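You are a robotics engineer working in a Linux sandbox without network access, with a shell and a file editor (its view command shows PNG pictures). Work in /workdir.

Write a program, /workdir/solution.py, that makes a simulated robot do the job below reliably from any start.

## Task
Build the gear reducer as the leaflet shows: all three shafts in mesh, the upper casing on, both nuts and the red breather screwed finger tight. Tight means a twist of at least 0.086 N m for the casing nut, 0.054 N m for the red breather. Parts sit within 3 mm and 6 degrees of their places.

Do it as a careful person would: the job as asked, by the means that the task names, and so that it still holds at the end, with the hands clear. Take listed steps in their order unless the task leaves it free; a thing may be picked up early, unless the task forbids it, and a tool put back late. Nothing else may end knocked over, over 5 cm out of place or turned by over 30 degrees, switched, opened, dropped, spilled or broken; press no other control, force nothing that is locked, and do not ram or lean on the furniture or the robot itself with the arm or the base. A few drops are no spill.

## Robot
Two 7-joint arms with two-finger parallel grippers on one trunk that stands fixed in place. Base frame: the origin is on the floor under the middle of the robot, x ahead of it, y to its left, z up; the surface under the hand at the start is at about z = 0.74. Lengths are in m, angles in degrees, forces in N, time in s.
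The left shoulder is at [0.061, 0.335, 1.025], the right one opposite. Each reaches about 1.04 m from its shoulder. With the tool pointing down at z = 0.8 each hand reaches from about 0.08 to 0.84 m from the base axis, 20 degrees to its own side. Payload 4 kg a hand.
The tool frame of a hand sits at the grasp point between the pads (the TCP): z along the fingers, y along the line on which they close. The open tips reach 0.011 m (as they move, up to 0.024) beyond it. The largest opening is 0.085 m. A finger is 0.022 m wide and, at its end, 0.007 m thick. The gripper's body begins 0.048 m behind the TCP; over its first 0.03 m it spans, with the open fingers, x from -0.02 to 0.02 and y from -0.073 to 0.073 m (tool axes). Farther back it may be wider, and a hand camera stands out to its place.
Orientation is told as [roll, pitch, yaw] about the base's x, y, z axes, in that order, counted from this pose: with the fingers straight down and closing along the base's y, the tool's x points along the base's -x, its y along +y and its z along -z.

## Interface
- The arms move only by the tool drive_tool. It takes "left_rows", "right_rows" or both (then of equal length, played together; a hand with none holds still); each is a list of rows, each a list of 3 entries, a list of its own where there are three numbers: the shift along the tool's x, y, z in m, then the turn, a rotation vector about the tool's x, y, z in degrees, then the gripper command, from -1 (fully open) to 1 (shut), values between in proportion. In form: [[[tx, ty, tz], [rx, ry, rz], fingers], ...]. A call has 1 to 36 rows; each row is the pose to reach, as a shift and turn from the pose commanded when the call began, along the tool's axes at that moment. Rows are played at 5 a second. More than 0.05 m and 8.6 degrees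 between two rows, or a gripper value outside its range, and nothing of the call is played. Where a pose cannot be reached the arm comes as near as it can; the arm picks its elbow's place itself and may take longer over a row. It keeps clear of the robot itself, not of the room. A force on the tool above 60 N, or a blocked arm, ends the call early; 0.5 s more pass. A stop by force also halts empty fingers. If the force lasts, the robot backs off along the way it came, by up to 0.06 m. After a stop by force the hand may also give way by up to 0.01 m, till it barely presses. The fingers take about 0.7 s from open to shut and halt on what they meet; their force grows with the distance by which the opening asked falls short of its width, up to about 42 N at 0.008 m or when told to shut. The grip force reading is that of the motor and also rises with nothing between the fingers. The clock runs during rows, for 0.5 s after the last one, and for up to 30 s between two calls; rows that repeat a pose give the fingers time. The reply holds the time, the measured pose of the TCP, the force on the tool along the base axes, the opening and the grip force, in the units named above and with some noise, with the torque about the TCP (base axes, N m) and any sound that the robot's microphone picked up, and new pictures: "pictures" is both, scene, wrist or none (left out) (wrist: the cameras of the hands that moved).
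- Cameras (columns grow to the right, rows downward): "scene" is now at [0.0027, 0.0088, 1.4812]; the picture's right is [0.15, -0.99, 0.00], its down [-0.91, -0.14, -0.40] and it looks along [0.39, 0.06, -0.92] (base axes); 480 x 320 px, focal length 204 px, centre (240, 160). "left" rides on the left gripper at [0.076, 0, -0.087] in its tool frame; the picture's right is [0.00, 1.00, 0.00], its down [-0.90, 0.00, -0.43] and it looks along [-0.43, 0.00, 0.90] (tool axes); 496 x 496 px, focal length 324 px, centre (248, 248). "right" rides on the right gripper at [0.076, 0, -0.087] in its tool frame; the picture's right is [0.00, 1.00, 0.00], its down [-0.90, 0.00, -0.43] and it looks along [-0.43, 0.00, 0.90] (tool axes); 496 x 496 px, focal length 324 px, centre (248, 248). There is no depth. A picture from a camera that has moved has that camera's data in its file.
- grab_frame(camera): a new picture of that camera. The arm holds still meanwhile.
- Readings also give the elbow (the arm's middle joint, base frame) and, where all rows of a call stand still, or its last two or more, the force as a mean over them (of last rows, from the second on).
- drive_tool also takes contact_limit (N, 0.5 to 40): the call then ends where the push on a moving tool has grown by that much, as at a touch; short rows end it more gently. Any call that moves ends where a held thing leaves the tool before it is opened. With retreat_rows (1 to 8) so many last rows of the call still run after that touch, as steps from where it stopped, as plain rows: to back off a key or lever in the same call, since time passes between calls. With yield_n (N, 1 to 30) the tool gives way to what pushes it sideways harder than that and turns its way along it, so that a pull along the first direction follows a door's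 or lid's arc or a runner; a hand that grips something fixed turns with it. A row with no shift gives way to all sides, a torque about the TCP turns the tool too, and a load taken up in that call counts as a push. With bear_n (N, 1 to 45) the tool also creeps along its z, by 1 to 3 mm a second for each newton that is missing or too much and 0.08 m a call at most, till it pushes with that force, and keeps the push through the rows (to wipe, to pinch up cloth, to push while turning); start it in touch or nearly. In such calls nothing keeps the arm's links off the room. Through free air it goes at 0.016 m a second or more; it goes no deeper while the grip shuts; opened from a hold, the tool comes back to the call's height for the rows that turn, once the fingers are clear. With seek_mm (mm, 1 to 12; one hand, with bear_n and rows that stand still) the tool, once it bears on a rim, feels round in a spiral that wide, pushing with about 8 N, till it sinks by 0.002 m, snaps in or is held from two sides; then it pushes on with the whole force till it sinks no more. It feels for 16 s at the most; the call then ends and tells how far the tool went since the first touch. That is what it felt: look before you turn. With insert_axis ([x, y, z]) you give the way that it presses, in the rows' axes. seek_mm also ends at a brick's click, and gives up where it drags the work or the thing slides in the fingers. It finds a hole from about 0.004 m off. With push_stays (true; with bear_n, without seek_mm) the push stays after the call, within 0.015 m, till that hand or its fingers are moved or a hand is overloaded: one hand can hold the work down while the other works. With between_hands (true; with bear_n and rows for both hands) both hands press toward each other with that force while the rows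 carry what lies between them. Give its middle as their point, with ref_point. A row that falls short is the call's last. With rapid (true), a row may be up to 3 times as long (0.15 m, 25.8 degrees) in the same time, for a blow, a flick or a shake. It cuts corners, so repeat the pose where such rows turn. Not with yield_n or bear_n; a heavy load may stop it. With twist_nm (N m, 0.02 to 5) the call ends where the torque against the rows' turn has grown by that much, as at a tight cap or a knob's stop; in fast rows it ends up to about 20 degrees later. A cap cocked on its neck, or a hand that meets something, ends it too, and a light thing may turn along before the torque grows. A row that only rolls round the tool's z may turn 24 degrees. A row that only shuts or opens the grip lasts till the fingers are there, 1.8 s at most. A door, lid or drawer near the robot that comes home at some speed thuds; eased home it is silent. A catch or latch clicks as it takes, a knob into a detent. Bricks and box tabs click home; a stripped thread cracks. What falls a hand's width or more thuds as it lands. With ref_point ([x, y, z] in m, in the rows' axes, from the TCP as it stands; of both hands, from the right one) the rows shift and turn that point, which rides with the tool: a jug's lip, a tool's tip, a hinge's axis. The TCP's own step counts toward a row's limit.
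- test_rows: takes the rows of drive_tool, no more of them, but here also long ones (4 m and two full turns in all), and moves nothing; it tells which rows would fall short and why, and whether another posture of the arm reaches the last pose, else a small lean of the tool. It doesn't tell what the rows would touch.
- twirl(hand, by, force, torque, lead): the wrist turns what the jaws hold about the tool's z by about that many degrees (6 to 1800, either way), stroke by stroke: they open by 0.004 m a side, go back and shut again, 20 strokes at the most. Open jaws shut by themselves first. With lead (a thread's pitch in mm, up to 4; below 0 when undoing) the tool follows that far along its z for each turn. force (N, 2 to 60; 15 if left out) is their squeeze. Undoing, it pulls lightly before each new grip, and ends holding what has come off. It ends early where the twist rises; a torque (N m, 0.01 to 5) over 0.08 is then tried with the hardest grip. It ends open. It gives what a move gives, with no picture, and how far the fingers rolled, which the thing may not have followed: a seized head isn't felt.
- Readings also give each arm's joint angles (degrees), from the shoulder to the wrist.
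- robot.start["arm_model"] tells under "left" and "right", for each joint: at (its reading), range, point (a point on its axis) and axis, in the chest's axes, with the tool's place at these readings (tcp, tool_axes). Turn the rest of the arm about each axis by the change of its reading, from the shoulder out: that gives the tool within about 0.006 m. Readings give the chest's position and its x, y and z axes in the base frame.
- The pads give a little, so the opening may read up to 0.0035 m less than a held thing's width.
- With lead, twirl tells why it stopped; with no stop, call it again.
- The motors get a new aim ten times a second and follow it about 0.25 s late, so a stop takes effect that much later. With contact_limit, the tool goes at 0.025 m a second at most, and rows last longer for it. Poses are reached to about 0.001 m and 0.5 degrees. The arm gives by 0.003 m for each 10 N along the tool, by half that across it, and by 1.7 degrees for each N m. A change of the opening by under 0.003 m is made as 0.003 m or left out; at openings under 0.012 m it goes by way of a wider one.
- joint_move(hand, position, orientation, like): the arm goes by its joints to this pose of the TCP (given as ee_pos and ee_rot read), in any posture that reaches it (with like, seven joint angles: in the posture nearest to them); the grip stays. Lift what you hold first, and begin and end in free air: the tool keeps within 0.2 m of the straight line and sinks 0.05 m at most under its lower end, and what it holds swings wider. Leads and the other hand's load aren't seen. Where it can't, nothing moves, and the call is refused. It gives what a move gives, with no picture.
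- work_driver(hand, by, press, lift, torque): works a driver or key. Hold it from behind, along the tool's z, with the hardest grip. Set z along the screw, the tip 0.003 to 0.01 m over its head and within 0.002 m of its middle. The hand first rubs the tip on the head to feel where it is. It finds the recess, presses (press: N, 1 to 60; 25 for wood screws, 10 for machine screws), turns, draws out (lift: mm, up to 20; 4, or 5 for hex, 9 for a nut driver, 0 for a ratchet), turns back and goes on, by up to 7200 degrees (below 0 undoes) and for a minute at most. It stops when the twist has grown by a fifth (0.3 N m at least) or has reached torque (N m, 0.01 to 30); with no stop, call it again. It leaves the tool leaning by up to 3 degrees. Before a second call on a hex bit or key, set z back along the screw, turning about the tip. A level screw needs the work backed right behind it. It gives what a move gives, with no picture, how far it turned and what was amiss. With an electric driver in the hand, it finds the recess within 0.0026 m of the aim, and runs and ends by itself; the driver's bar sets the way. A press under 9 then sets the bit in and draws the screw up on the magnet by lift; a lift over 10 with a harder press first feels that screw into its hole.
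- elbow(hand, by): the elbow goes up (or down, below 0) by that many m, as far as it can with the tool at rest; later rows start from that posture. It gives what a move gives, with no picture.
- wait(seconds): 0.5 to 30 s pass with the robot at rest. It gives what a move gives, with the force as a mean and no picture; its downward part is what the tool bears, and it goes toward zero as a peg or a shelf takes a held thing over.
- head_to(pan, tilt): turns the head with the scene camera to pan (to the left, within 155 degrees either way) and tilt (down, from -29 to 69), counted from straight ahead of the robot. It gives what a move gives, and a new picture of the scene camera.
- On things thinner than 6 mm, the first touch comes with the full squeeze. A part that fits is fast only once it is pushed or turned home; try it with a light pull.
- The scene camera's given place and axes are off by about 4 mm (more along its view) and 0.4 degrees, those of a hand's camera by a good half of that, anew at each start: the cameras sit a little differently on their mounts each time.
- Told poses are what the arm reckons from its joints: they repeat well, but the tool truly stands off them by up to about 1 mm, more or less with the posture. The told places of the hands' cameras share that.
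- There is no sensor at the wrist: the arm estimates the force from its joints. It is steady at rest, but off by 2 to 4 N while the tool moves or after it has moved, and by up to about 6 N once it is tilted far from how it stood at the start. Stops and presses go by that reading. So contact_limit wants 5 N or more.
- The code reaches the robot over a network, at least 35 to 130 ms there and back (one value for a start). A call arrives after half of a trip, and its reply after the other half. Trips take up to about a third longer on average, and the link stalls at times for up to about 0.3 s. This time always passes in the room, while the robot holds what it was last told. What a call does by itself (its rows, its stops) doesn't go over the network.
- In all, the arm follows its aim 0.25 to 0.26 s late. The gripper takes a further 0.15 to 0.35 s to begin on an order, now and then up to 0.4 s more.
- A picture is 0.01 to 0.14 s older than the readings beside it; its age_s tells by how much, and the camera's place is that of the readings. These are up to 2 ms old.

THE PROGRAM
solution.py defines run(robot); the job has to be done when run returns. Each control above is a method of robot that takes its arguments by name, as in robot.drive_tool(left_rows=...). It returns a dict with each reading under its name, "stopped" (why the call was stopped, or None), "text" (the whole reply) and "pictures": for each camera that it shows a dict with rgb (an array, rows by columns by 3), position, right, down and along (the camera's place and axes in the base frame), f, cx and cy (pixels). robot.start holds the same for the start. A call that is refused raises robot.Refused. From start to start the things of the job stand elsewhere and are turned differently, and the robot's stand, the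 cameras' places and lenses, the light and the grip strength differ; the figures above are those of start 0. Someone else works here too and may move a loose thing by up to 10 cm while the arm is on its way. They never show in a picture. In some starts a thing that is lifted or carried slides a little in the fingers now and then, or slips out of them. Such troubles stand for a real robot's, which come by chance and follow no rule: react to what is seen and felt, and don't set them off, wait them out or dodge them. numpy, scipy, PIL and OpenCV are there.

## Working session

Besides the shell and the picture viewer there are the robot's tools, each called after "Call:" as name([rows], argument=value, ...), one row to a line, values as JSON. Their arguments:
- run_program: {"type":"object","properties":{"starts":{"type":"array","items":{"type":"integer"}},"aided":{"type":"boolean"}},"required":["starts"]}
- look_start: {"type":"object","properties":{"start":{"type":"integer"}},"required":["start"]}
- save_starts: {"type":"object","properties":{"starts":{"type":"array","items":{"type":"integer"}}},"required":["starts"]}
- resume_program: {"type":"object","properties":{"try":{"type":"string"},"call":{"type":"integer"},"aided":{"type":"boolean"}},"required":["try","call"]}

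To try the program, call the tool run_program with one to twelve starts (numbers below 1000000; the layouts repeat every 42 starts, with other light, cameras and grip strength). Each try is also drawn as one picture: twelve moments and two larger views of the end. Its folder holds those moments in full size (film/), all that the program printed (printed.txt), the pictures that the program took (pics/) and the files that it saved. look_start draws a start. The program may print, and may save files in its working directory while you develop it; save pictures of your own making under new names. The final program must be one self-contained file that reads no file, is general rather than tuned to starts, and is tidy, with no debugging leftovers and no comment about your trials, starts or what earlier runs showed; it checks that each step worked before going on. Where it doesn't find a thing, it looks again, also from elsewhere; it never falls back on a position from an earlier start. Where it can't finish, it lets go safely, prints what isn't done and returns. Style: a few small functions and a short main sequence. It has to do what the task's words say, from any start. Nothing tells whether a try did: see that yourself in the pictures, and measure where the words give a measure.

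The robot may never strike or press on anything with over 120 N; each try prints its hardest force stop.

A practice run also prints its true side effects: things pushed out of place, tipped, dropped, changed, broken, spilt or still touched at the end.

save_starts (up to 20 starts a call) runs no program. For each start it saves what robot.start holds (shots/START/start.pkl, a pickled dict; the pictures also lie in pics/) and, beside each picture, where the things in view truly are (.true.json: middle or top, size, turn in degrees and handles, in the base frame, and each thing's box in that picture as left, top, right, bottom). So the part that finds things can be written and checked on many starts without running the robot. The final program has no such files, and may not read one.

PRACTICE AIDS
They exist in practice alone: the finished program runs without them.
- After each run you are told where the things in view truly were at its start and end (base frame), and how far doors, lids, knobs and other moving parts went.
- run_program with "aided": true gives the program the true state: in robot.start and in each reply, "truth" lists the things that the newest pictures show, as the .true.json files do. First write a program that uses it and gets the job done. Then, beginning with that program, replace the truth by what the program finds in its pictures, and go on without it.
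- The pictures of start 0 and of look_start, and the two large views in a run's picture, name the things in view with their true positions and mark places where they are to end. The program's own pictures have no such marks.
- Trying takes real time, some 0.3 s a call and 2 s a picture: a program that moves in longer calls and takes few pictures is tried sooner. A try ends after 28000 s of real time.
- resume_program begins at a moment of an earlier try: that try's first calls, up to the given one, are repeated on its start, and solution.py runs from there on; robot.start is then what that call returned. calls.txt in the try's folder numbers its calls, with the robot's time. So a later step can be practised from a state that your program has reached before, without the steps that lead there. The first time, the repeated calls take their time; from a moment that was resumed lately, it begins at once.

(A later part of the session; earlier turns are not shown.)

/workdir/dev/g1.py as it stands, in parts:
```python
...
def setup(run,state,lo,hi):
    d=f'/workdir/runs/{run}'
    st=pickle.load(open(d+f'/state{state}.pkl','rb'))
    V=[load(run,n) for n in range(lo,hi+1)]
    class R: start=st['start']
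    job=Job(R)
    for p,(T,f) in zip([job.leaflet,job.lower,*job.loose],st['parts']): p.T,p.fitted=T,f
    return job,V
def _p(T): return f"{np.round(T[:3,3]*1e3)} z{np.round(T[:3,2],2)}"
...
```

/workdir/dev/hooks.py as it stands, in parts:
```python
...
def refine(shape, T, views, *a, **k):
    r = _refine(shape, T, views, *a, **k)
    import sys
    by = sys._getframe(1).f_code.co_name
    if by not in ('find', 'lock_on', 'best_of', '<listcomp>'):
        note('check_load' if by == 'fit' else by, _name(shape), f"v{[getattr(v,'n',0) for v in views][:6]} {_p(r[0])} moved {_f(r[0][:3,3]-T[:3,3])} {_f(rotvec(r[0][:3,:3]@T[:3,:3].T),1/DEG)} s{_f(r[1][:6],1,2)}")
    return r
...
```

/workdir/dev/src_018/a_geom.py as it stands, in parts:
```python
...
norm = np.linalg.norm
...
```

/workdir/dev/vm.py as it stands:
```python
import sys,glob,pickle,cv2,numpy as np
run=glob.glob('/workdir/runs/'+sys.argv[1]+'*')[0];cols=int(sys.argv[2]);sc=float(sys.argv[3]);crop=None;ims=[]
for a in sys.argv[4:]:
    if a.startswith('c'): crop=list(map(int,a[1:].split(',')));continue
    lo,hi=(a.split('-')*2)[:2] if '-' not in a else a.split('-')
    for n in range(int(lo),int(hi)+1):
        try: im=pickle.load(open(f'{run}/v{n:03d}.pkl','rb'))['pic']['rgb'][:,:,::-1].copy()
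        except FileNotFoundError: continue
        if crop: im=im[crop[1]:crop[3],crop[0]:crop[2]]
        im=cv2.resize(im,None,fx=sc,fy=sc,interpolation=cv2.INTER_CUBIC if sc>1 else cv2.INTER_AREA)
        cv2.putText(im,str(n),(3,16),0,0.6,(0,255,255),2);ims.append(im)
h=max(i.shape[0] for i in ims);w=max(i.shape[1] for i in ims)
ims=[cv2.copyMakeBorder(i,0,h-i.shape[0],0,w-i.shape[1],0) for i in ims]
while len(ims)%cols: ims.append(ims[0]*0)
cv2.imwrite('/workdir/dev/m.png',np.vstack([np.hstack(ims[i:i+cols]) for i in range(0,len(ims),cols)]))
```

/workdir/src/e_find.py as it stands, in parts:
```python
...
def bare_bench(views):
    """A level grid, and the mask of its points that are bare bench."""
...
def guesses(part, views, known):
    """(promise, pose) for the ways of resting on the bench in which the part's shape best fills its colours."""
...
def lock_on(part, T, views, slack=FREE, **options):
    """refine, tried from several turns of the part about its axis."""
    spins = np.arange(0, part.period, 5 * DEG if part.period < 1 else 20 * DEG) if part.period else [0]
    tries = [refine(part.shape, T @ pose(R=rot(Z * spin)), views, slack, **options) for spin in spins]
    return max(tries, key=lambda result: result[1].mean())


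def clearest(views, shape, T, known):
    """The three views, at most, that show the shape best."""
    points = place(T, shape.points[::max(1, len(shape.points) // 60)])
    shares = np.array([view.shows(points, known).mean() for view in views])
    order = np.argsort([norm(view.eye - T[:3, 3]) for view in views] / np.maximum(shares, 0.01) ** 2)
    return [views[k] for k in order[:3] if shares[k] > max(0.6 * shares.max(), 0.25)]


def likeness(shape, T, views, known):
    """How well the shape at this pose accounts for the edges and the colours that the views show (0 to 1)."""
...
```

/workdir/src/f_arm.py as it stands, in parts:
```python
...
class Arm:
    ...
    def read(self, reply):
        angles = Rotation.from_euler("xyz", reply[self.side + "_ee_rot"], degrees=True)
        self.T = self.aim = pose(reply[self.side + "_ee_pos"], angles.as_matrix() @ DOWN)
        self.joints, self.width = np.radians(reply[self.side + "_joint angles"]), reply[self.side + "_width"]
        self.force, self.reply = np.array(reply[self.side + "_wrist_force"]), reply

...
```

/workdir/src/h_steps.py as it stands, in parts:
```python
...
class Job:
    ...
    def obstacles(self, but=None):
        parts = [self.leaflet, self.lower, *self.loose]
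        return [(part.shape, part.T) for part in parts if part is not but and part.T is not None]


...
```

```bash
cd /workdir && cat src/h_steps.py
```

```text
# ---------------------------------------------------------------- knowing the bench

TRIES = 7


class Job:
    """The robot and what is known of the bench."""

    def __init__(self, robot):
        self.robot, self.arms = robot, [Arm(robot, side) for side in ("left", "right")]
        self.leaflet, self.lower = Part("leaflet", LEAFLET), Part("lower casing", LOWER)
        self.rest, self.block = Part("shaft rest", REST), Part("plug block", BLOCK)
        self.upper = Part("upper casing", UPPER, rests=[(0, 0, roll) for roll in (0, 105, -105, 165, -165)])
        self.output = Part("output shaft", OUTPUT, 15 * DEG, ((65, 0), (90, 0), (100, 3), (149, 0), (180, 0)))
        self.counter = Part("countershaft", COUNTER, 30 * DEG, ((90, 0), (57, 0), (149, 0), (180, 0), (0, 0)))
        self.pinion = Part("pinion shaft", PINION, 30 * DEG, ((78, 0), (90, 0), (90, 25)))
        self.breather = Part("red breather", BREATHER, 60 * DEG, ((86, 0), (47, 0), (180, 0), (0, 4.5)))
        self.nuts = [Part("casing nut", NUT, 60 * DEG, ((0, 0), (90, 0))) for _ in STUDS]
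        self.loose = [self.upper, self.rest, self.block, self.output, self.pinion, self.counter, self.breather, *self.nuts]
        self.spots, self.tried, self.surveys = [], [], 0

    def obstacles(self, but=None):
        parts = [self.leaflet, self.lower, *self.loose]
        return [(part.shape, part.T) for part in parts if part is not but and part.T is not None]


def survey(job):
    """Each hand's views of its half of the bench, from other places each time."""
    shift, yaw, distance = ((0, 90, 0.34), (0.04, 45, 0.3), (-0.04, 135, 0.32))[job.surveys % 3]
    job.surveys += 1
    spots = [(x, y) for k, y in enumerate((0.08, 0.29, 0.5)) for x in (0.32, 0.5, 0.68)[::(-1) ** k]]
    return {arm: [view for x, y in spots for view in
                  look(job, arm, np.array([x + shift, (y - shift) * arm.sign, BENCH]), distance, yaw * arm.sign, 25)]
            for arm in job.arms}


def calibrate(job, views):
    """Finds how the cameras truly sit on the hands, by looking at the lower casing from several sides."""
    middle = job.lower.T[:3, 3] - Z * 0.012
    groups = {arm: views[arm] + [view for yaw in (0, 90, 180) for pitch in (15, -15)
                                 for view in look(job, arm, middle, 0.22, yaw * arm.sign, pitch)]
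              for arm in job.arms[::-1]}
    fits = [fit_mounts(list(groups.values()), turned(job.lower.T, Z * turn)) for turn in (0, np.pi)]
    score, T, mounts = max(fits, key=lambda fit: fit[0])
    if score < SEEN:
        raise Failed("the lower casing was not made out")
    job.lower.T = T
    for arm, mount in zip(groups, mounts):
        for holder in (arm, *views[arm]):
            holder.mount = mount


def take_stock(job, views):
    """Keeps the loose things that are still seen where they were, and searches for the others."""
    for part in job.loose:
        if part.T is not None and not part.fitted:
            score, T = best_of(part, [(1, part.T)], views, job.obstacles(part))
            note('still', part.name, round(float(score), 2))
            part.T = T if score > 1.2 * LIKE else None
    for part in job.loose:
        if part.T is None:
            part.T = find(part, views, job.obstacles(), job.lower.T if part.handled else None)
    job.spots = bare_spots(views)


def look_around(job):
    """Surveys the bench, a second time if something is missing."""
    views = []
    for _ in range(2):
        views += sum(survey(job).values(), [])
        take_stock(job, views)
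        if all(part.T is not None for part in job.loose):
            break


def get_bearings(job, lower):
    """Finds the leaflet's stand and the lower casing, calibrates the hands' cameras and finds the loose things."""
    for arm in job.arms:
        park(job, arm)
    for pan, tilt in ((0, 50), (10, 40), (-10, 60)):
        picture = job.robot.head_to(pan=pan, tilt=tilt)["pictures"]["scene"]
        scene = View(picture, camera_pose(picture))
        job.leaflet.T = find_leaflet(scene)
        if job.leaflet.T is not None:
            break
    views = survey(job)
    both = sum(views.values(), [])
    lower.T = find(lower, both, job.obstacles(lower))
    if lower.T is None:
        raise Failed("the lower casing was not found")
    calibrate(job, views)
    if job.leaflet.T is not None:
        job.leaflet.T = refine(LEAFLET, job.leaflet.T, both, (20, 20, 0.1, 0.05, 0.05, 5), (12, 10, 8, 6, 4, 3, 2))[0]
    take_stock(job, both)
    if any(part.T is None for part in job.loose):
        look_around(job)
    lower.fitted = True


def settle(job, part, views):
    """Takes the part's pose from close views, each of which has to show it. Small parts keep the way they rest."""
    T, slack = part.T, list(FREE)
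    if part.shape.radius < 0.04:
        if abs(T[2, 2]) > 0.97:
            T, slack = levelled(T), list(LEVEL)
        if over_bench(part.shape, T) < 3 * MM:
            T, slack[2] = shifted(T, -Z * over_bench(part.shape, T)), 0.05
    T, scores = lock_on(part, T, views, slack, sigmas=(7, 5, 4, 3, 2, 1.5, 1, 1), others=job.obstacles(part))
    if scores.min() < 0.8 * SEEN or scores.mean() < SEEN:
        raise Failed(f"the {part.name} is not where it was")
    if part.shape is NUT and T[2, 2] < 0:
        T = T @ pose(R=rot(X * np.pi))
    part.T = shifted(T, -Z * min(over_bench(part.shape, T), 0))


def reconsider(job, part, views):
    """Lets close views decide between the pose that the part is thought to have and others near it."""
    known = job.obstacles(part)
    others = [(1, T) for _, T in guesses(part, views, known) if gap(T, part.T)[0] < 0.1]
    T = best_of(part, [(1.1, part.T), *others], views, known)[1]
    part.T = part.T if T is None else T


def inspect(job, part, arm=None, doubtful=False):
    """Two close looks at a part; gives the views."""
    if part.T is None:
        raise Failed(f"the {part.name} was not found")
    for arm in sorted(job.arms, key=lambda other: (other is not arm, -other.sign * part.T[1, 3])):
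        views = [view for pitch in (35, 5) for view in look(job, arm, part.T[:3, 3], 0.2, 90 * arm.sign, pitch)]
        if views:
            if doubtful:
                reconsider(job, part, views)
            settle(job, part, views)
            return views
    raise Failed(f"the {part.name} is out of reach")


def true_up(job, base, views):
    """Corrects the pose of a thing that stands level by a little, to where these views show it."""
    T, scores = refine(base.shape, base.T, views, (2, 2, 1.5, 0.01, 0.01, 1), (4, 3, 2, 1.5, 1, 1), job.obstacles(base))
    if scores.max() < SEEN:
        raise Failed(f"the {base.name} is not where it was")
    base.T = T


# ---------------------------------------------------------------- taking and placing

def reach_for(job, arm, part, grip):
    """Brings the open fingers round the part, with a last look on the way; gives the grip as it then is."""
    job.tried.append(grip.T)
    part.handled = True
    arm.go(*way_over(job, arm, backed(grip.T, HOVER)))
    arm.raise_elbow()
    view = arm.picture()
    sight = frame(view.T[:3, 0], part.T[:3, 3] - view.eye)
    T, scores = refine(part.shape, part.T, [view], (2, 2, 0.2, 0.3, 0.3, 2), (5, 3, 2, 1.5, 1), job.obstacles(part), sight)
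    if scores[0] < 0.8 * SEEN:
        raise Failed(f"the {part.name} is not where it was")
    grip, part.T = Grip(T @ inv(part.T) @ grip.T, grip.width), T
    arm.fingers(grip.width + PLAY)
    arm.go(backed(grip.T, 0.02))
    if arm.feel(grip.T) > 2.5 * MM:
        raise Failed(f"the fingers met something on the way to the {part.name}")
    return grip


def pick(job, arm, part, grip):
    """Takes the part and lifts it a little."""
    grip = reach_for(job, arm, part, grip)
    arm.fingers(0)
    if abs(arm.width - grip.width + MM) > 4 * MM:
        raise Failed(f"the fingers missed the {part.name}")
    arm.load = Load(part, inv(arm.T) @ part.T, grip)
    arm.go(shifted(arm.T, Z * 0.014), step=0.007)
    check_load(arm, arm.picture())


def check_load(arm, view):
    """Sees where the part now sits in the hand; its depth and tilt are taken anew only if it has moved."""
    shape, expected = arm.load.part.shape, arm.T @ arm.load.held

    def fit(slack, slid=0.0):
        T, scores = refine(shape, shifted(expected, arm.T[:3, 2] * slid), [view], slack, (7, 5, 4, 3, 2, 1.5, 1, 1),
                           axes=arm.T[:3, :3])
        return scores[0] - 6 * abs(slid), T

    score, T = fit((1, 0.3, 0.1, 0.5, 0.5, 1))
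    if score < SEEN or gap(T, expected)[0] > 1.5 * MM or gap(T, expected)[1] > 2 * DEG:
        score, T = ranked(fit((5, 0.5, 5, 1, 15, 2), slid * MM) for slid in (0, 8, -8))[0]
    if score < SEEN:
        raise Failed(f"the {arm.load.part.name} has shifted in the fingers")
    arm.load.held = inv(arm.T) @ T


def release(arm):
    """Opens the fingers a little and draws them back."""
    if arm.load:
        arm.load.part.T, arm.load = arm.T @ arm.load.held, None
    arm.fingers(min(arm.width + PLAY, OPEN))
    arm.go(backed(arm.T, HOVER), step=0.015)


def set_down(job, arm, target):
    carry(job, arm, shifted(target, Z * 0.015))
    arm.feel(shifted(target, -Z * 4 * MM), 7, 2 * MM)
    release(arm)


def roomy_spots(job, part):
    """Some bare spots of the bench with room for the part, the handiest first."""
    edges = np.vstack([place(T, shape.points[::5])[:, :2] for shape, T in job.obstacles(part)])
    room = np.array([norm(edges - spot[:2], axis=1).min() - part.shape.radius for spot in job.spots])
    cost = [abs(spot[0] - 0.47) + 0.3 * norm(spot - part.T[:3, 3]) + 0.2 * abs(spot[1]) - 2 * min(wide, 0.08)
            for spot, wide in zip(job.spots, room)]
    return [job.spots[k] for k in np.argsort(cost) if room[k] > 0.015][:40:4]


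def laid(shape, T, spot):
    """T lowered onto the bench at the spot, in twelve turns."""
    low = pose((*spot[:2], T[2, 3] - over_bench(shape, T)), T[:3, :3])
    return [turned(low, Z * yaw * DEG) for yaw in range(0, 360, 30)]


def better_places(job, part, will_do):
    """Ways to lay the part down: at rest where it will do; else just in the open, tipped towards its rest."""
    spots, rest, level = roomy_spots(job, part), lying(part.shape, *part.rests[0]), part.rests[0][0] == 0
    for spot in spots:
        ends = list(filter(will_do, laid(part.shape, rest, spot)))
        yield lambda held: [end for T in ends for end in (spun(T, held, [0]) if level else most_upright(T, held))]
    up = swing(part.T[:3, 2], Z)
    for tip in [up - unit(up) * tilt for tilt in np.radians([30, 45, 120]) if level and tilt < norm(up)] + [0 * up]:
        ends = [T for spot in spots[:2] for T in laid(part.shape, turned(part.T, tip), spot)]
        yield lambda held: [T @ inv(held) for T in ends]


def relay(job, part, any_grips, grips, goals):
    """Lays the part down where, and turned so that, one of the grips can take it to its goal."""
    def will_do(T):
        return all(any(plans(job, part, U, grips(U), goals)) for U in (turned(T, Z * off) for off in (0, 0.15, -0.15)))

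    for places in better_places(job, part, will_do):
        plan = best_plan(job, part, any_grips(part.T), places)
        if plan:
            arm, grip, target = plan
            end = target @ inv(grip.T) @ part.T
            pick(job, arm, part, grip)
            return set_down(job, arm, end @ inv(arm.load.held))
    raise Failed(f"no way was found to take the {part.name}")


def fetch(job, part, grips, goals, any_grips):
    """Picks the part up for one of its goals, after laying it better if need be; gives the arm and its target."""
    for _ in range(4):
        inspect(job, part, doubtful=part.handled)
        plan = best_plan(job, part, grips(part.T), goals)
        if plan:
            pick(job, plan[0], part, plan[1])
            return plan[0], plan[2]
        relay(job, part, any_grips, grips, goals)
    raise Failed(f"the {part.name} could not be laid so that it can be taken")


def aim(job, arm, base):
    """From above the goal: sees where the part sits in the hand, and where its base stands."""
    view = arm.picture()
    check_load(arm, view)
    arm.load.part.T = arm.T @ arm.load.held
    true_up(job, base, [view])


def lower_onto(job, arm, base, target, target_of, clear, slack):
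    """Lowers the load to target_of(pose in the hand, attempt), aiming anew whenever it stops short."""
    carry(job, arm, shifted(target, Z * (clear + 0.012)))
    for attempt in range(4):
        aim(job, arm, base)
        target = target_of(arm.load.held, attempt)
        arm.go(shifted(target, Z * clear), step=0.004)
        arm.feel(shifted(target, -Z * 2 * MM), 10, 2.5 * MM)
        note('short', (arm.T[2, 3] - target[2, 3]) / MM)
        if arm.T[2, 3] - target[2, 3] < slack:
            return
        arm.go(shifted(target, Z * (clear + 0.012)), step=0.006)
    raise Failed(f"the {arm.load.part.name} would not go down into its place")


def sits_at(part, goal, distance=2 * MM, angle=3 * DEG):
    """Whether the part was last seen at the goal; a round one may be turned about its axis."""
    if part.T is None:
        return False
    apart, turn = gap(part.T, goal)
    return apart < distance and (norm(swing(part.T[:3, 2], goal[:3, 2])) if part.period else turn) < angle


# ---------------------------------------------------------------- shafts and upper casing

def bearing_grips(T):
    return pinches(T[:3, 3], T[:3, 2], 0.056, -5.5 * MM, LEANS) if abs(T[2, 2]) < 0.9 else []


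def seat_of(job, shaft):
    x, facing = {job.output: (SEATS[0], 90), job.counter: (SEATS[1], -90), job.pinion: (SEATS[2], -90)}[shaft]
    return job.lower.T @ pose((x * MM, 0, 0), rot(X * facing * DEG))


def seat_shaft(job, part):
    gear_width, clear = (0.034, 0.023) if part is job.pinion else (0.064, 0.034)

    def any_grips(T):
        return bearing_grips(T) + [grip for depth, doubt in ((13, 0.2), (6, 0.8))
                                   for grip in side_grips(T, 9 * MM, gear_width, depth * MM, LEANS, doubt)]

    def goals(held):
        return most_upright(seat_of(job, part), held)

    def target_of(held, attempt):
        return goals(held)[0] @ held @ pose(R=rot(Z * (0, 7, -7, 3)[attempt] * DEG)) @ inv(held)

    arm = None
    if not sits_at(part, seat_of(job, part)):
        arm, target = fetch(job, part, bearing_grips, goals, any_grips)
        lower_onto(job, arm, job.lower, target, target_of, clear, 2 * MM)
        release(arm)
    views = inspect(job, part, arm)
    true_up(job, job.lower, views)
    for shaft in [shaft for shaft in (job.output, job.counter, job.pinion) if shaft.fitted or shaft is part]:
        shaft.fitted = False
        settle(job, shaft, views)
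        note('seated', _p(inv(seat_of(job, shaft)) @ shaft.T))
        if not sits_at(shaft, seat_of(job, shaft)):
            raise Failed(f"the {shaft.name} is not in its seat")
        shaft.fitted = True


def hood_grips(T):
    return [grip for lean in (0, 10, -10, 20, -20)
            for grip in pinches(place(T, Z * 0.02), T[:3, 1], 0.048, -0.011 * np.sin(abs(lean) * DEG), [lean])]


def wall_grips(T):
    """Grips for an upper casing that may lie on its side or its back."""
    walls = [pinches(place(T, (x * MM, side * 0.033, 0.009)), T[:3, 2], 0.0185, 7 * MM, [0], 0.3)
             for x in (14.5, -30.5) for side in BOTH]
    return sum(walls, hood_grips(T) + pinches(place(T, Z * 0.009), T[:3, 1], 0.066, 5 * MM, LEANS, 0.3))


def close_casing(job, part):
    def target_of(held, attempt):
        return job.lower.T @ pose((0, (0, 0, 0.7, -0.7)[attempt] * MM, 0)) @ inv(held)

    arm = None
    if not sits_at(part, job.lower.T):
        arm, target = fetch(job, part, hood_grips, lambda held: spun(job.lower.T, held, [0]), wall_grips)
        lower_onto(job, arm, job.lower, target, target_of, 0.036, 2 * MM)
        release(arm)
    true_up(job, job.lower, inspect(job, part, arm))
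    note('seated', _p(inv(job.lower.T) @ part.T))
    if not sits_at(part, job.lower.T):
        raise Failed("the upper casing is not down on the lower one")
    part.T, part.fitted = levelled(pose((*part.T[:2, 3], job.lower.T[2, 3]), part.T[:3, :3])), True


# ---------------------------------------------------------------- nuts and breather

LEAD = 1.5 * MM


def nut_grips(T, leans=(0,)):
    return side_grips(T, 0, 0.017, 2.5 * MM, leans)


def any_nut_grips(T):
    return nut_grips(T, LEANS) + (pinches(T[:3, 3], T[:3, 2], 0.01, 2.5 * MM, LEANS) if abs(T[2, 2]) < 0.8 else [])


def head_grips(T):
    return side_grips(T, 0, 0.02, -2.5 * MM, [0]) if T[2, 2] > 0.95 else []


def cap_grips(T, leans=(45, -45, 37, -37, 53, -53)):
    return side_grips(shifted(T, -Z * 0.5 * MM), 10.5 * MM, 0.02, 0, leans if T[2, 2] < 0.5 else LEANS)


def start_thread(job, arm, target, spot):
    """Sets the load on its thread, and turns it under a light push until it holds against a light pull."""
    part, target = arm.load.part, shifted(target, Z * 0.02)
    wind = arm.sign * arm.solve([target])[0][0, 6] + 75 * DEG
    carry(job, arm, turned(target, Z * wind, place(job.upper.T, spot)))
    for _ in range(4):
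        aim(job, arm, job.upper)
        centre = place(job.upper.T, spot)
        upright = pose(arm.T[:3, 3], downward(lean_and_yaw(arm.T[:3, :3])[1]))
        target = shifted(upright, centre - (upright @ arm.load.held)[:3, 3])
        arm.go(shifted(target, Z * 4 * MM), step=0.004)
        arm.feel(shifted(target, -Z * 4 * MM), 7, 1.5 * MM)
        note('touch', (arm.T[2, 3] - target[2, 3]) / MM)
        arm.drive([turned(arm.aim, -Z * turn * DEG, centre) for turn in range(0, 151, 10)], bear_n=5)
        down = arm.T
        note('turned', (arm.T[2, 3] - target[2, 3]) / MM)
        left = arm.feel(shifted(down, Z * 6 * MM), 6, MM)
        note('pull', left / MM)
        if left > 2.5 * MM:
            arm.drive([down] * 2)
            part.T, arm.load = levelled(pose(centre - Z * LEAD, (arm.T @ arm.load.held)[:3, :3])), None
            return
        arm.go(shifted(arm.T, Z * 0.014), shifted(target, Z * 0.02))
    raise Failed(f"the thread of the {part.name} would not catch")


def tighten(job, arm, part, grip, seat, torque):
    """Turns the part until it has twice taken the torque, and keeps the fingers level with it as it sinks."""
    axis, above, stops = arm.T[:2, 3], grip.T[2, 3] - part.T[2, 3], 0
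    for _ in range(9):
        arm.fingers(grip.width + PLAY)
        arm.go(pose((*axis, part.T[2, 3] + above), downward(lean_and_yaw(arm.T[:3, :3])[1])), step=2 * MM)
        arm.read(job.robot.twirl(hand=arm.side, by=180 if stops else 540, lead=LEAD / MM, torque=torque, force=20))
        part.T = raised(shifted(part.T, -Z * LEAD * arm.reply["fingers rolled"] / 360), seat[2, 3])
        stops += "torque" in (arm.reply["stopped"] or "")
        if stops == 2:
            return
    raise Failed(f"the {part.name} does not get tight")


def screw_on(job, part, grips, any_grips, place_mm, travel_mm, torque):
    """Screws the part down to its place on the upper casing, from travel_mm above that."""
    seat = job.upper.T @ pose(np.array(place_mm) * MM)
    start = shifted(seat, Z * travel_mm * MM)
    if part.T is not None and norm((part.T - seat)[:2, 3]) < 3 * MM and sits_at(part, seat, 0.012, 10 * DEG):
        inspect(job, part)
        plan = best_plan(job, part, grips(part.T), lambda held: spun(part.T, held, [0]))
        if not plan:
            raise Failed(f"the {part.name} is out of reach")
        arm = plan[0]
        reach_for(job, arm, part, plan[1])
    else:
        arm, target = fetch(job, part, grips, lambda held: spun(start, held, range(0, 360, 30)), any_grips)
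        start_thread(job, arm, target, (np.array(place_mm) + Z * travel_mm) * MM)
    tighten(job, arm, part, grips(part.T)[0], seat, torque)
    release(arm)
    true_up(job, job.upper, inspect(job, part, arm))
    seat = job.upper.T @ pose(np.array(place_mm) * MM)
    note('seated', _p(inv(seat) @ part.T))
    if not sits_at(part, seat, 2.5 * MM, 6 * DEG):
        raise Failed(f"the {part.name} is not down on its seat")
    part.fitted = True


def screw_nut(job, part):
    x = STUDS[job.nuts.index(part)]
    screw_on(job, part, lambda T: nut_grips(T) if abs(T[2, 2]) > 0.95 else [], any_nut_grips, (x, 0, BOSS + 5), 9, 0.22)


def stand_breather(job):
    """Stands the breather in the plug block, so that it can be taken from above."""
    part = job.breather
    inspect(job, job.block)

    def target_of(held, attempt):
        return levelled(pose(job.block.T[:3, 3], (arm.T @ held)[:3, :3])) @ inv(held)

    arm, target = fetch(job, part, cap_grips, lambda held: spun(job.block.T, held, range(0, 360, 15)),
                        lambda T: cap_grips(T, LEANS))
    lower_onto(job, arm, job.block, target, target_of, 0.011, 5.5 * MM)
    release(arm)
    part.T = levelled(pose(job.block.T[:3, 3], part.T[:3, :3]))


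def screw_breather(job, part):
    holes = [job.upper.T @ pose((VENT_X * MM, 0, VENT_Z * MM)), *[job.block.T] * (job.block.T is not None)]
    if not any(sits_at(part, hole, 0.009, 12 * DEG) for hole in holes):
        stand_breather(job)
    screw_on(job, part, head_grips, head_grips, (VENT_X, 0, VENT_Z), 7, 0.18)


# ---------------------------------------------------------------- the sequence

def put_down(job, arm):
    """Lays down a load that may have slid: under the hand if the bench is bare there, else where it was taken."""
    load = arm.load
    end = shifted(arm.T, -Z * over_bench(load.part.shape, arm.T @ load.held))
    bodies = hand_at(end, OPEN), (load.part.shape, end @ load.held)
    if min(clearance(body, job.obstacles(load.part), 0) for body in bodies) < MARGIN:
        end, load.held = load.grip.T, inv(arm.T) @ shifted(arm.T @ load.held, -Z * 0.015)
        carry(job, arm, shifted(end, Z * 0.03))
    arm.feel(shifted(end, -Z * 4 * MM), 7, 2 * MM)


def let_go(job):
    """Puts down what a hand still holds, and takes both hands out of the way."""
    for arm in sorted(job.arms, key=lambda arm: arm.T[2, 3]):
        arm.read(job.robot.wait(seconds=0.5))
        try:
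            if arm.load and arm.width > 3 * MM:
                put_down(job, arm)
        finally:
            if arm.load or (arm.opening < OPEN and free_heights(job, arm, [arm.T], BENCH)[0] > arm.T[2, 3]):
                release(arm)
        park(job, arm)


def attempt(job, step, part, again):
    """Does a step; after a mishap it first lets go and looks at the bench anew. Says whether it worked."""
    try:
        if again:
            let_go(job)
            if job.lower.fitted:
                look_around(job)
        step(job, part)
        return True
    except (Failed, job.robot.Refused) as why:
        print(why)
        note('MISHAP', why)
        return False


def run(robot):
    job = Job(robot)
    steps = {job.lower: get_bearings, job.output: seat_shaft, job.counter: seat_shaft, job.pinion: seat_shaft,
             job.upper: close_casing, job.nuts[0]: screw_nut, job.nuts[1]: screw_nut, job.breather: screw_breather}
    worked, tries = True, dict.fromkeys(steps, 0)
    while (todo := [part for part in steps if not part.fitted]) and tries[todo[0]] < TRIES:
        tries[todo[0]] += 1
        worked = attempt(job, steps[todo[0]], todo[0], again=not worked)
    try:
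        let_go(job)
    except (Failed, robot.Refused) as why:
        print(why)
    print("Not done: " + ", ".join(part.name for part in todo) if todo else "The gear reducer is built.")
```

```bash
cd /workdir && cat dev/hooks.py dev/drop.py dev/t9.py dev/g1.py dev/s.py dev/ev.sh dev/l.sh dev/ed.py; ls runs
```

```text
import pickle, time, os
LOG = {'n': 0, 'calls': 0, 'step': 0, 'skip': 0}
def _f(v, k=1e3, d=1): return np.round(np.asarray(v) * k, d).tolist()
def note(*a):
    with open('log.txt', 'a') as f: print('#', *a, file=f)
def _p(T): return 'None' if T is None else f"{_f(T[:3,3])} z{_f(T[:3,2],1,3)} x{_f(T[:3,0],1,3)}"
class _Proxy:
    def __init__(s, r): s.r = r; s.start = r.start; s.Refused = r.Refused
    def __getattr__(s, name):
        fn = getattr(s.r, name)
        def w(**k):
            LOG['calls'] += 1; LOG['last'] = name + ' ' + ' '.join(f'{a}={len(b) if a.endswith("rows") else b}' for a, b in k.items() if a not in ('like', 'position', 'orientation')).replace('left_rows=', '').replace('right_rows=', '')
            r = fn(**k)
            if name == 'test_rows' and 'every' not in r['text']: note('test', r['text'][:130])
            if name == 'head_to':
                pickle.dump(dict(pic=r['pictures']['scene'], truth=r.get('truth')), open(f"s{LOG['calls']:03d}.pkl", 'wb'))
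            return r
        return w
_pic = Arm.picture
def _picture(self):
    v = _pic(self); LOG['n'] += 1; v.n = LOG['n']
    pickle.dump(dict(pic={k: x for k, x in self.reply['pictures'][self.side].items()}, tool=self.T, lens=self.lens, mount=self.mount, w=self.width, side=self.side, truth=self.reply.get('truth'),
                     parts=[p.T for p in _parts(LOG['job'])], load=self.load and (self.load.part.name, self.load.held)), open(f"v{v.n:03d}.pkl", 'wb'))
    note('view', v.n)
    return v
Arm.picture = _picture
_read = Arm.read
def _rd(self, reply):
    _read(self, reply)
    with open('log.txt', 'a') as f:
        print(f"{LOG['calls']} {reply['clock']:.1f} {self.side[0]} {LOG.get('last','').replace('drive_tool','D')} p{_f(self.T[:3,3])} r{reply[self.side+'_ee_rot']} F{self.force.tolist()} M{reply[self.side+'_wrist_torque']} w{self.width*1e3:.1f} g{reply[self.side+'_grip_force']} q{_f(self.joints,1/DEG,0)} {('STOP ' + reply['stopped'][:200]) if reply.get('stopped') else ''} {reply.get('fingers rolled', '')} {' '.join(l for l in reply['text'].split(chr(10)) if 'sound' in l or 'heard' in l or 'short' in l)}".replace(', ', ' '), file=f)
Arm.read = _rd
def _trace(name, show):
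    fn = globals()[name]
    def w(*a, **k):
        t = time.process_time()
        try: r = fn(*a, **k)
        except Failed as e:
            note(name, 'FAILED', e); raise
        note(name, show(r, *a, **k), f'[{time.process_time()-t:.1f}s]'); return r
    globals()[name] = w
def _parts(job): return [job.leaflet, job.lower, *job.loose]
def _name(shape): return next((k for k, v in globals().items() if v is shape and k.isupper()), '?')
_refine = refine
def refine(shape, T, views, *a, **k):
    r = _refine(shape, T, views, *a, **k)
    import sys
    by = sys._getframe(1).f_code.co_name
    if by not in ('find', 'lock_on', 'best_of', '<listcomp>'):
        note('check_load' if by == 'fit' else by, _name(shape), f"v{[getattr(v,'n',0) for v in views][:6]} {_p(r[0])} moved {_f(r[0][:3,3]-T[:3,3])} {_f(rotvec(r[0][:3,:3]@T[:3,:3].T),1/DEG)} s{_f(r[1][:6],1,2)}")
    return r
_lock = lock_on
def lock_on(part, T, views, *a, **k):
    r = _lock(part, T, views, *a, **k)
    import sys
    by = sys._getframe(1).f_code.co_name
    if by not in ('find', 'best_of', '<listcomp>'):
        note(by, part.name, f"v{[getattr(v,'n',0) for v in views]} {_p(r[0])} moved {_f(r[0][:3,3]-T[:3,3])} s{_f(r[1],1,2)}")
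    return r
_trace('find', lambda r, part, *a: f"{part.name} {_p(r)}")
_trace('find_leaflet', lambda r, *a: _p(r))
_trace('relay', lambda r, job, part, *a: part.name)
_trace('fit_mounts', lambda r, *a: f"{[_f(m[:3,3],d=2)+_f(rotvec(m[:3,:3]),1/DEG,2) for m in r[2]]} {_p(r[1])} s{r[0]:.2f}")
_trace('carry', lambda r, *a: '')
_best = best_plan
def best_plan(job, part, *a, **k):
    r = _best(job, part, *a, **k)
    import sys
    if sys._getframe(1).f_code.co_name in ('fetch', 'screw_on') or r:
        note('plan', f"{part.name} " + (f"{r[0].side} grip {_p(r[1].T)} to {_p(r[2])}" if r else 'none'))
    return r
_Job = Job
def Job(robot):
    if not globals().get('RESUME'):
        job = LOG['job'] = _Job(robot); LOG['start'] = robot.start
        return job
    st = pickle.load(open(RESUME, 'rb'))
    robot.start = LOG['start'] = st['start']
    job = LOG['job'] = _Job(robot); LOG['step'] = st['step']; LOG['again'] = st['again']; LOG['calls'] = st['calls']; LOG['n'] = st['n']
    for p, (T, f) in zip(_parts(job), st['parts']): p.T, p.fitted = T, f
    for p, h in zip(_parts(job), st.get('handled', [])): p.handled = h
    job.tried = st.get('tried', [])
    job.spots, job.surveys = st['spots'], st['surveys']
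    now = robot.wait(seconds=0.5)
    for a, (m, o, l) in zip(job.arms, st['arms']):
        a.mount, a.opening = m, o; a.read(now)
        if l: a.load = Load(_parts(job)[l[0]], l[1], Grip(l[2], l[3]))
    return job
_attempt = attempt
def attempt(job, step, part, again):
    LOG['step'] += 1
    if globals().get('STOP') and STOP(job): raise SystemExit
    note('STEP', LOG['step'], part.name)
    t = time.process_time(); r = _attempt(job, step, part, again or LOG.pop('again', False))
    note('DONE' if r else 'ENDED', LOG['step'], 'call', LOG['calls'], f'cpu {time.process_time()-t:.0f}')
    pickle.dump(dict(start=LOG['start'], step=LOG['step'], calls=LOG['calls'], n=LOG['n'], parts=[(p.T, p.fitted) for p in _parts(job)], spots=job.spots, handled=[p.handled for p in _parts(job)], tried=job.tried, surveys=job.surveys, again=not r,
                     arms=[(a.mount, a.opening, a.load and (_parts(job).index(a.load.part), a.load.held, a.load.grip.T, a.load.grip.width)) for a in job.arms]), open(f"state{LOG['step']}.pkl", 'wb'))
    return r
_run = run
def run(robot):
    try: _run(_Proxy(robot))
    except SystemExit: pass
    import resource; note('RSS', resource.getrusage(resource.RUSAGE_SELF).ru_maxrss // 1000)
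_carry2, _dropped, _tries = carry, set(), {}
def _seed(): return int(abs(LOG['start']['left_ee_pos'][0] * 1e4 + LOG['start']['right_ee_pos'][1] * 1e7))
def carry(job, arm, target):
    part = arm.load.part
    order = [job.output, job.counter, job.pinion, job.upper, *job.nuts, job.breather]
    rng = np.random.default_rng(_seed() + order.index(part))
    if part not in _dropped and WANT(_seed(), order.index(part)) and np.all(abs(place(inv(job.lower.T), target[:3, 3]))[:2] < (0.13, 0.05)):
        _dropped.add(part); orig = arm.go
        def go(*targets, **speed):
            del arm.go
            k = rng.choice([k for k, T in enumerate(targets) if over_bench(part.shape, T @ arm.load.held) > 0.035])
            orig(*targets[:k + 1], **speed)
            note('DROP', part.name, _p(inv(job.lower.T) @ arm.T @ arm.load.held))
            arm.fingers(arm.width + 0.008); arm.fingers(0)
            raise Failed('dropped on purpose')
        arm.go = go
    return _carry2(job, arm, target)
_attempt2 = attempt
def attempt(job, step, part, again):
    _tries[part] = _tries.get(part, 0) + 1
    if _tries[part] > 3:
        part.fitted = True; note('GIVEN UP', part.name); return not again
    return _attempt2(job, step, part, again)
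WANT = lambda seed, k: k >= (0, 1, 3, 4)[seed % 4]
exec(open('/workdir/dev/g1.py').read().split("if __name__")[0])
def note(*a): print('  ',*a)
job,V=setup('020_start3',8,92,109)
p=job.nuts[1]; p.T=None; t=time.time()
print('survey',_p(find(p,V,job.obstacles(),None)),time.time()-t)
job,V=setup('020_start3',9,110,111); p=job.nuts[1]; t=time.time()
print(_p(p.T)); reconsider(job,p,V); print('close',_p(p.T),likeness(p.shape,p.T,V,job.obstacles(p)),time.time()-t); settle(job,p,V); print(_p(p.T))
import sys
exec(open('/workdir/dev/lib.py').read())
def setup(run,state,lo,hi):
    d=f'/workdir/runs/{run}'
    st=pickle.load(open(d+f'/state{state}.pkl','rb'))
    V=[load(run,n) for n in range(lo,hi+1)]
    class R: start=st['start']
    job=Job(R)
    for p,(T,f) in zip([job.leaflet,job.lower,*job.loose],st['parts']): p.T,p.fitted=T,f
    return job,V
def _p(T): return f"{np.round(T[:3,3]*1e3)} z{np.round(T[:3,2],2)}"
if __name__=='__main__':
    job,V=setup(sys.argv[1],*map(int,sys.argv[2:5]))
    for name in sys.argv[5:]:
        part=eval('job.'+name); t=time.time()
        G=tumbled_guesses(part,V,job.obstacles(part),job.lower.T[:3,3])
        print(name,_p(part.T),f'{time.time()-t:.0f}s')
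        for fill,T in G[:10]:
            near=clearest(V,part.shape,T,job.obstacles(part))
            if not near: print(f'{fill:.3f}',_p(T),'hidden'); continue
            U,s=refine(part.shape,T,near,FREE,(6,4,3,2,1.5,1),job.obstacles(part))
            print(f'{fill:.3f}',_p(T),'->',_p(U),np.round(s,2))
import sys,glob,re
# summary of runs: python3 dev/s.py 016 [pattern]
pat=sys.argv[2] if len(sys.argv)>2 else r'^(MISHAP|GIVEN|relay .*s.$|seated|short|pull|touch|plan .* none)'
for d in sorted(glob.glob(f'/workdir/runs/{sys.argv[1]}*')):
    print('==',d.split('/')[-1])
    line=''
    for l in open(d+'/log.txt'):
        if not l.startswith('#'): call=l.split()[0]; continue
        l=l[2:].strip()
        if l.startswith('STEP'):
            if line: print(line)
            line=f'{l[5:]}@{call}:'
        elif l.startswith('test'): line+='t'
        elif re.search(pat,l):
            l=re.sub(r'(-?\d+\.\d)\d+',r'\1',l)
            if l.startswith('seated'): l=l.split(' z')[0]
            line+=' | '+l.replace('MISHAP','!!').replace('the held thing left the tool','SLIP').replace('stopped in ','')[:70]+(f' @{call}' if 'MISHAP' in l else '')
    print(line)
#!/bin/bash
# dev/ev.sh RUN : events
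awk '!/^#/{c=$1} /^# view/{if(!a)a=$3;b=$3;next} /^# (STEP|DROP|MISHAP|GIVEN|likeness|RSS|relay|seated|plan .* none|find )/{if(a)printf "   [v%s-%s]\n",a,b;a="";print c,$0}' runs/$1/log.txt | sed -E 's/ x\[[^]]*\]//; s/# //' | cut -c1-${2:-150} | awk '/STEP 2 /{p=1} p'
#!/bin/bash
# dev/l.sh RUN from to : log lines of calls
awk -v a=$2 -v b=$3 '!/^#/{c=$1} c>=a && c<=b' runs/$1/log.txt | grep -v '^# view' | sed -E 's/ M\[[^]]*\]//; s/pictures=wrist/pic/; s/contact_limit/cl/' | cut -c1-${4:-200}
def sub(p, a, b):
    p='/workdir/src/'+p+'.py' if '/' not in p else p
    s=open(p).read(); assert s.count(a)==1, (p, a, s.count(a)); open(p,'w').write(s.replace(a,b))
def func(p, name, new):
    """replace top-level def/class `name` (or 'Class.method') by new text"""
    import ast
    p='/workdir/src/'+p+'.py'
    s=open(p).read(); body=ast.parse(s).body
    for n in name.split('.'):
        node=next(x for x in body if getattr(x,'name',None)==n); body=getattr(node,'body',[])
    L=s.split('\n'); a=min([node.lineno]+[d.lineno for d in node.decorator_list])-1
    if new.strip(): L[a:node.end_lineno]=new.strip('\n').split('\n')
    else: L[a:node.end_lineno+(1 if '.' in name else 2)]=[]
    open(p,'w').write('\n'.join(L))
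002_start1
004_start0
005_start0
006_start0
007_start20
007_start3
007_start7
008_start0
009_start0
010_start0
011_start0
012_start0
012_start1
012_start2
012_start3
012_start4
012_start5
012_start6
012_start7
012_start8
012_start9
013_start10
013_start11
013_start12
013_start13
013_start14
013_start15
013_start16
013_start17
013_start18
013_start19
014_start20
014_start21
014_start22
014_start23
014_start24
014_start25
014_start26
014_start27
014_start28
014_start29
015_start0
016_start1
016_start12
016_start25
016_start28
016_start3
016_start6
017_start11
017_start13
017_start19
017_start2
017_start3
017_start4
017_start5
017_start8
018_start42
018_start44
018_start46
018_start47
018_start49
018_start51
019_start0
020_start19
020_start3
020_start46
020_start49
020_start5
020_start6
021_start0
022_start0
```

```bash
cd /workdir && cat dev/lib.py && dev/ev.sh 020_start3 | tail -40 && cat > dev/t10.py <<'E'
exec(open('/workdir/dev/g1.py').read().split("if __name__")[0])
def note(*a): print('  ',*a)
job,V=setup('020_start3',8,92,109)
p=job.nuts[1]; print('was',_p(p.T)); p.T=None
known=job.obstacles()
for promise,T in guesses(p,V,known):
    near=clearest(V,p.shape,T,known)
    if not near: print('hidden',_p(T)); continue
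    U=refine(p.shape,T,near,(20,20,6,30,30,30),(8,6,4,3,2),known)[0]
    U=lock_on(p,U,near,(20,20,6,30,30,30),others=known)[0]
    print(round(promise,3),_p(T),'->',_p(U),len(near),[round(norm(v.eye-U[:3,3]),2) for v in near],round(likeness(p.shape,U,V,known),2))
g,b=bare_bench(V); print(np.percentile(g[b],(0,1,99,100),axis=0))
cv2.imwrite('dev/m.png',cv2.resize(b.astype(np.uint8)*255,None,fx=5,fy=5,interpolation=0))
E
python3 dev/t10.py
```

```text
import glob,pickle,json,time
for _f in sorted(glob.glob('/workdir/src/*.py')): exec(compile(open(_f).read(),_f,'exec'))
def draw(v,items,sc=3,pad=12,size=None,gamma=1):
    U=[]
    for sh,T in items:
        i=v.edges_of(sh,T,[it for it in items if it[1] is not T]);U.append(v.pixels(place(T,sh.points[i])))
    U=np.vstack(U) if U else np.zeros((0,2))
    if len(U) and pad is not None: lo=np.maximum(U.min(0)-pad,0).astype(int);hi=np.minimum(U.max(0)+pad,v.size).astype(int)
    else: lo=np.zeros(2,int);hi=v.size
    if size: sc=size/max(hi-lo)
    im=cv2.resize(v.rgb[lo[1]:hi[1],lo[0]:hi[0],::-1],None,fx=sc,fy=sc,interpolation=cv2.INTER_CUBIC)
    if gamma!=1: im=(255*(im/255.)**gamma).astype(np.uint8)
    for u in ((U-lo+0.5)*sc-0.5): cv2.circle(im,tuple((u*8).astype(int)),6,(255,0,255),-1,cv2.LINE_AA,3)
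    return im
def tile(ims,cols,out='dev/m.png'):
    h=max(i.shape[0] for i in ims);w=max(i.shape[1] for i in ims)
    ims=[cv2.copyMakeBorder(i,0,h-i.shape[0],0,w-i.shape[1],0) for i in ims]
    while len(ims)%cols: ims.append(ims[0]*0)
    cv2.imwrite(out,np.vstack([np.hstack(ims[i:i+cols]) for i in range(0,len(ims),cols)]))
class Fake:
    def __init__(s,n): s.start=pickle.load(open(f'/workdir/shots/{n}/start.pkl','rb'))
def load(run,n):
    d=pickle.load(open(glob.glob(f'/workdir/runs/{run}')[0]+f'/v{n:03d}.pkl','rb'))
    v=View(d['pic'],d['tool']@d['lens'],d['mount'],[(hand_shape(round(d['w']*1e3)),d['tool'])]);v.d=d;v.n=n;return v
356 STEP 8 casing nut
   [v88-89]
362 plan casing nut none
   [v90-91]
373 relay FAILED the right arm: stopped in row 9 (right hand): the held thing left the tool
373 MISHAP the right arm: stopped in row 9 (right hand): the held thing left the tool
373 STEP 9 casing nut
   [v92-109]
433 likeness casing nut [0.25, 0.0]
433 find casing nut [381.6, -326.2, 749.4] z[-0.951, -0.203, -0.235] [13.1s]
   [v110-111]
439 plan casing nut none
439 relay FAILED no way was found to take the casing nut
439 MISHAP no way was found to take the casing nut
439 STEP 10 casing nut
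   [v112-131]
503 plan casing nut none
503 relay FAILED no way was found to take the casing nut
503 MISHAP no way was found to take the casing nut
503 STEP 11 casing nut
   [v132-151]
567 plan casing nut none
567 relay FAILED no way was found to take the casing nut
567 MISHAP no way was found to take the casing nut
567 STEP 12 casing nut
   [v152-171]
631 plan casing nut none
631 relay FAILED no way was found to take the casing nut
631 MISHAP no way was found to take the casing nut
631 STEP 13 casing nut
   [v172-191]
695 plan casing nut none
695 relay FAILED no way was found to take the casing nut
695 MISHAP no way was found to take the casing nut
695 STEP 14 casing nut
   [v192-211]
760 plan casing nut none
760 relay FAILED no way was found to take the casing nut
760 MISHAP no way was found to take the casing nut
763 RSS 412
was [ 272. -368.  745.] z[0. 0. 1.]
0.268 [ 380. -329.  748.] z[0.97 0.26 0.  ] -> [ 382. -330.  750.] z[0.94 0.25 0.23] 3 [np.float64(0.31), np.float64(0.32), np.float64(0.38)] 0.24
0.268 [ 380. -329.  748.] z[-0.97 -0.26  0.  ] -> [ 382. -330.  750.] z[-0.94 -0.25 -0.23] 3 [np.float64(0.31), np.float64(0.32), np.float64(0.38)] 0.24
0.249 [ 380. -329.  748.] z[0.71 0.71 0.  ] -> [ 378. -331.  750.] z[ 0.87  0.33 -0.38] 3 [np.float64(0.31), np.float64(0.32), np.float64(0.38)] 0.22
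0.249 [ 380. -329.  748.] z[-0.71 -0.71  0.  ] -> [ 378. -331.  750.] z[-0.87 -0.33  0.38] 3 [np.float64(0.31), np.float64(0.32), np.float64(0.38)] 0.22
0.241 [ 380. -329.  748.] z[-0.97  0.26  0.  ] -> [ 382. -331.  753.] z[-0.79  0.6  -0.14] 3 [np.float64(0.31), np.float64(0.32), np.float64(0.38)] 0.16
0.241 [ 380. -329.  748.] z[ 0.97 -0.26  0.  ] -> [ 382. -331.  753.] z[ 0.79 -0.6   0.14] 3 [np.float64(0.31), np.float64(0.32), np.float64(0.38)] 0.16
0.252 [884. 543. 748.] z[0. 1. 0.] -> [886. 544. 748.] z[0.07 0.99 0.09] 1 [np.float64(0.4)] 0.29
0.252 [884. 543. 748.] z[-0. -1.  0.] -> [886. 544. 748.] z[-0.07 -0.99 -0.09] 1 [np.float64(0.4)] 0.29
0.244 [887. 541. 745.] z[0. 0. 1.] -> [890. 544. 744.] z[-0.62 -0.02  0.78] 1 [np.float64(0.4)] 0
0.231 [885. 540. 748.] z[0.87 0.5  0.  ] -> [882. 541. 748.] z[ 0.8  -0.08  0.59] 1 [np.float64(0.4)] 0.31
0.231 [885. 540. 748.] z[-0.87 -0.5   0.  ] -> [882. 541. 748.] z[-0.8   0.08 -0.59] 1 [np.float64(0.4)] 0.31
0.224 [884. 540. 748.] z[1. 0. 0.] -> [882. 541. 748.] z[ 0.8  -0.08  0.59] 1 [np.float64(0.4)] 0.32
0.188 [846. 441. 748.] z[0.26 0.97 0.  ] -> [839. 440. 752.] z[-0.03  0.9   0.44] 2 [np.float64(0.38), np.float64(0.38)] 0.18
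0.188 [846. 441. 748.] z[-0.26 -0.97  0.  ] -> [839. 440. 752.] z[ 0.03 -0.9  -0.44] 2 [np.float64(0.38), np.float64(0.38)] 0.18
0.168 [840. 445. 748.] z[1. 0. 0.] -> [841. 447. 745.] z[ 0.84 -0.1   0.53] 2 [np.float64(0.38), np.float64(0.39)] 0
0.168 [840. 445. 748.] z[-1.  0.  0.] -> [841. 447. 745.] z[-0.84  0.1  -0.53] 2 [np.float64(0.38), np.float64(0.39)] 0
0.153 [843. 445. 745.] z[0. 0. 1.] -> [846. 446. 745.] z[-0.47 -0.69  0.56] 2 [np.float64(0.39), np.float64(0.39)] 0
0.15 [846. 444. 748.] z[-0.71  0.71  0.  ] -> [843. 446. 746.] z[-0.87  0.46 -0.19] 2 [np.float64(0.39), np.float64(0.39)] 0
0.187 [878. 445. 745.] z[0. 0. 1.] -> [867. 433. 740.] z[ 0.81 -0.05  0.59] 1 [np.float64(0.41)] 0
0.151 [878. 451. 748.] z[0.5  0.87 0.  ] -> [877. 446. 748.] z[ 0.22  0.96 -0.19] 1 [np.float64(0.4)] 0.01
0.151 [878. 451. 748.] z[-0.5  -0.87  0.  ] -> [877. 446. 748.] z[-0.22 -0.96  0.19] 1 [np.float64(0.4)] 0.01
0.14 [879. 453. 748.] z[0. 1. 0.] -> [878. 446. 748.] z[ 0.1   0.99 -0.03] 1 [np.float64(0.4)] 0.01
0.14 [879. 453. 748.] z[-0. -1.  0.] -> [878. 446. 748.] z[-0.1  -0.99  0.03] 1 [np.float64(0.4)] 0.01
0.138 [875. 447. 748.] z[1. 0. 0.] -> [873. 443. 748.] z[ 0.8  -0.06  0.6 ] 1 [np.float64(0.4)] 0.01
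0.187 [741.  54. 748.] z[1. 0. 0.] -> [738.  54. 734.] z[0.96 0.07 0.28] 2 [np.float64(0.35), np.float64(0.38)] 0
0.187 [741.  54. 748.] z[-1.  0.  0.] -> [738.  54. 734.] z[-0.96 -0.07 -0.28] 2 [np.float64(0.35), np.float64(0.38)] 0
0.157 [737.  48. 748.] z[0. 1. 0.] -> [734.  43. 741.] z[-0.63  0.77  0.05] 2 [np.float64(0.34), np.float64(0.37)] 0
0.157 [737.  48. 748.] z[-0. -1.  0.] -> [734.  43. 741.] z[ 0.63 -0.77 -0.05] 2 [np.float64(0.34), np.float64(0.37)] 0
0.139 [741.  55. 748.] z[-0.87  0.5   0.  ] -> [733.  51. 740.] z[-0.73  0.51 -0.46] 2 [np.float64(0.34), np.float64(0.37)] 0
0.139 [741.  55. 748.] z[ 0.87 -0.5   0.  ] -> [733.  51. 740.] z[ 0.73 -0.51  0.46] 2 [np.float64(0.34), np.float64(0.37)] 0
[[ 0.19 -0.7 ]
 [ 0.21 -0.69]
 [ 0.9   0.64]
 [ 0.91  0.65]]
```

```bash
cd /workdir && python3 dev/vm.py 020_start3 6 0.5 92-109
```

```text
(no output)
```

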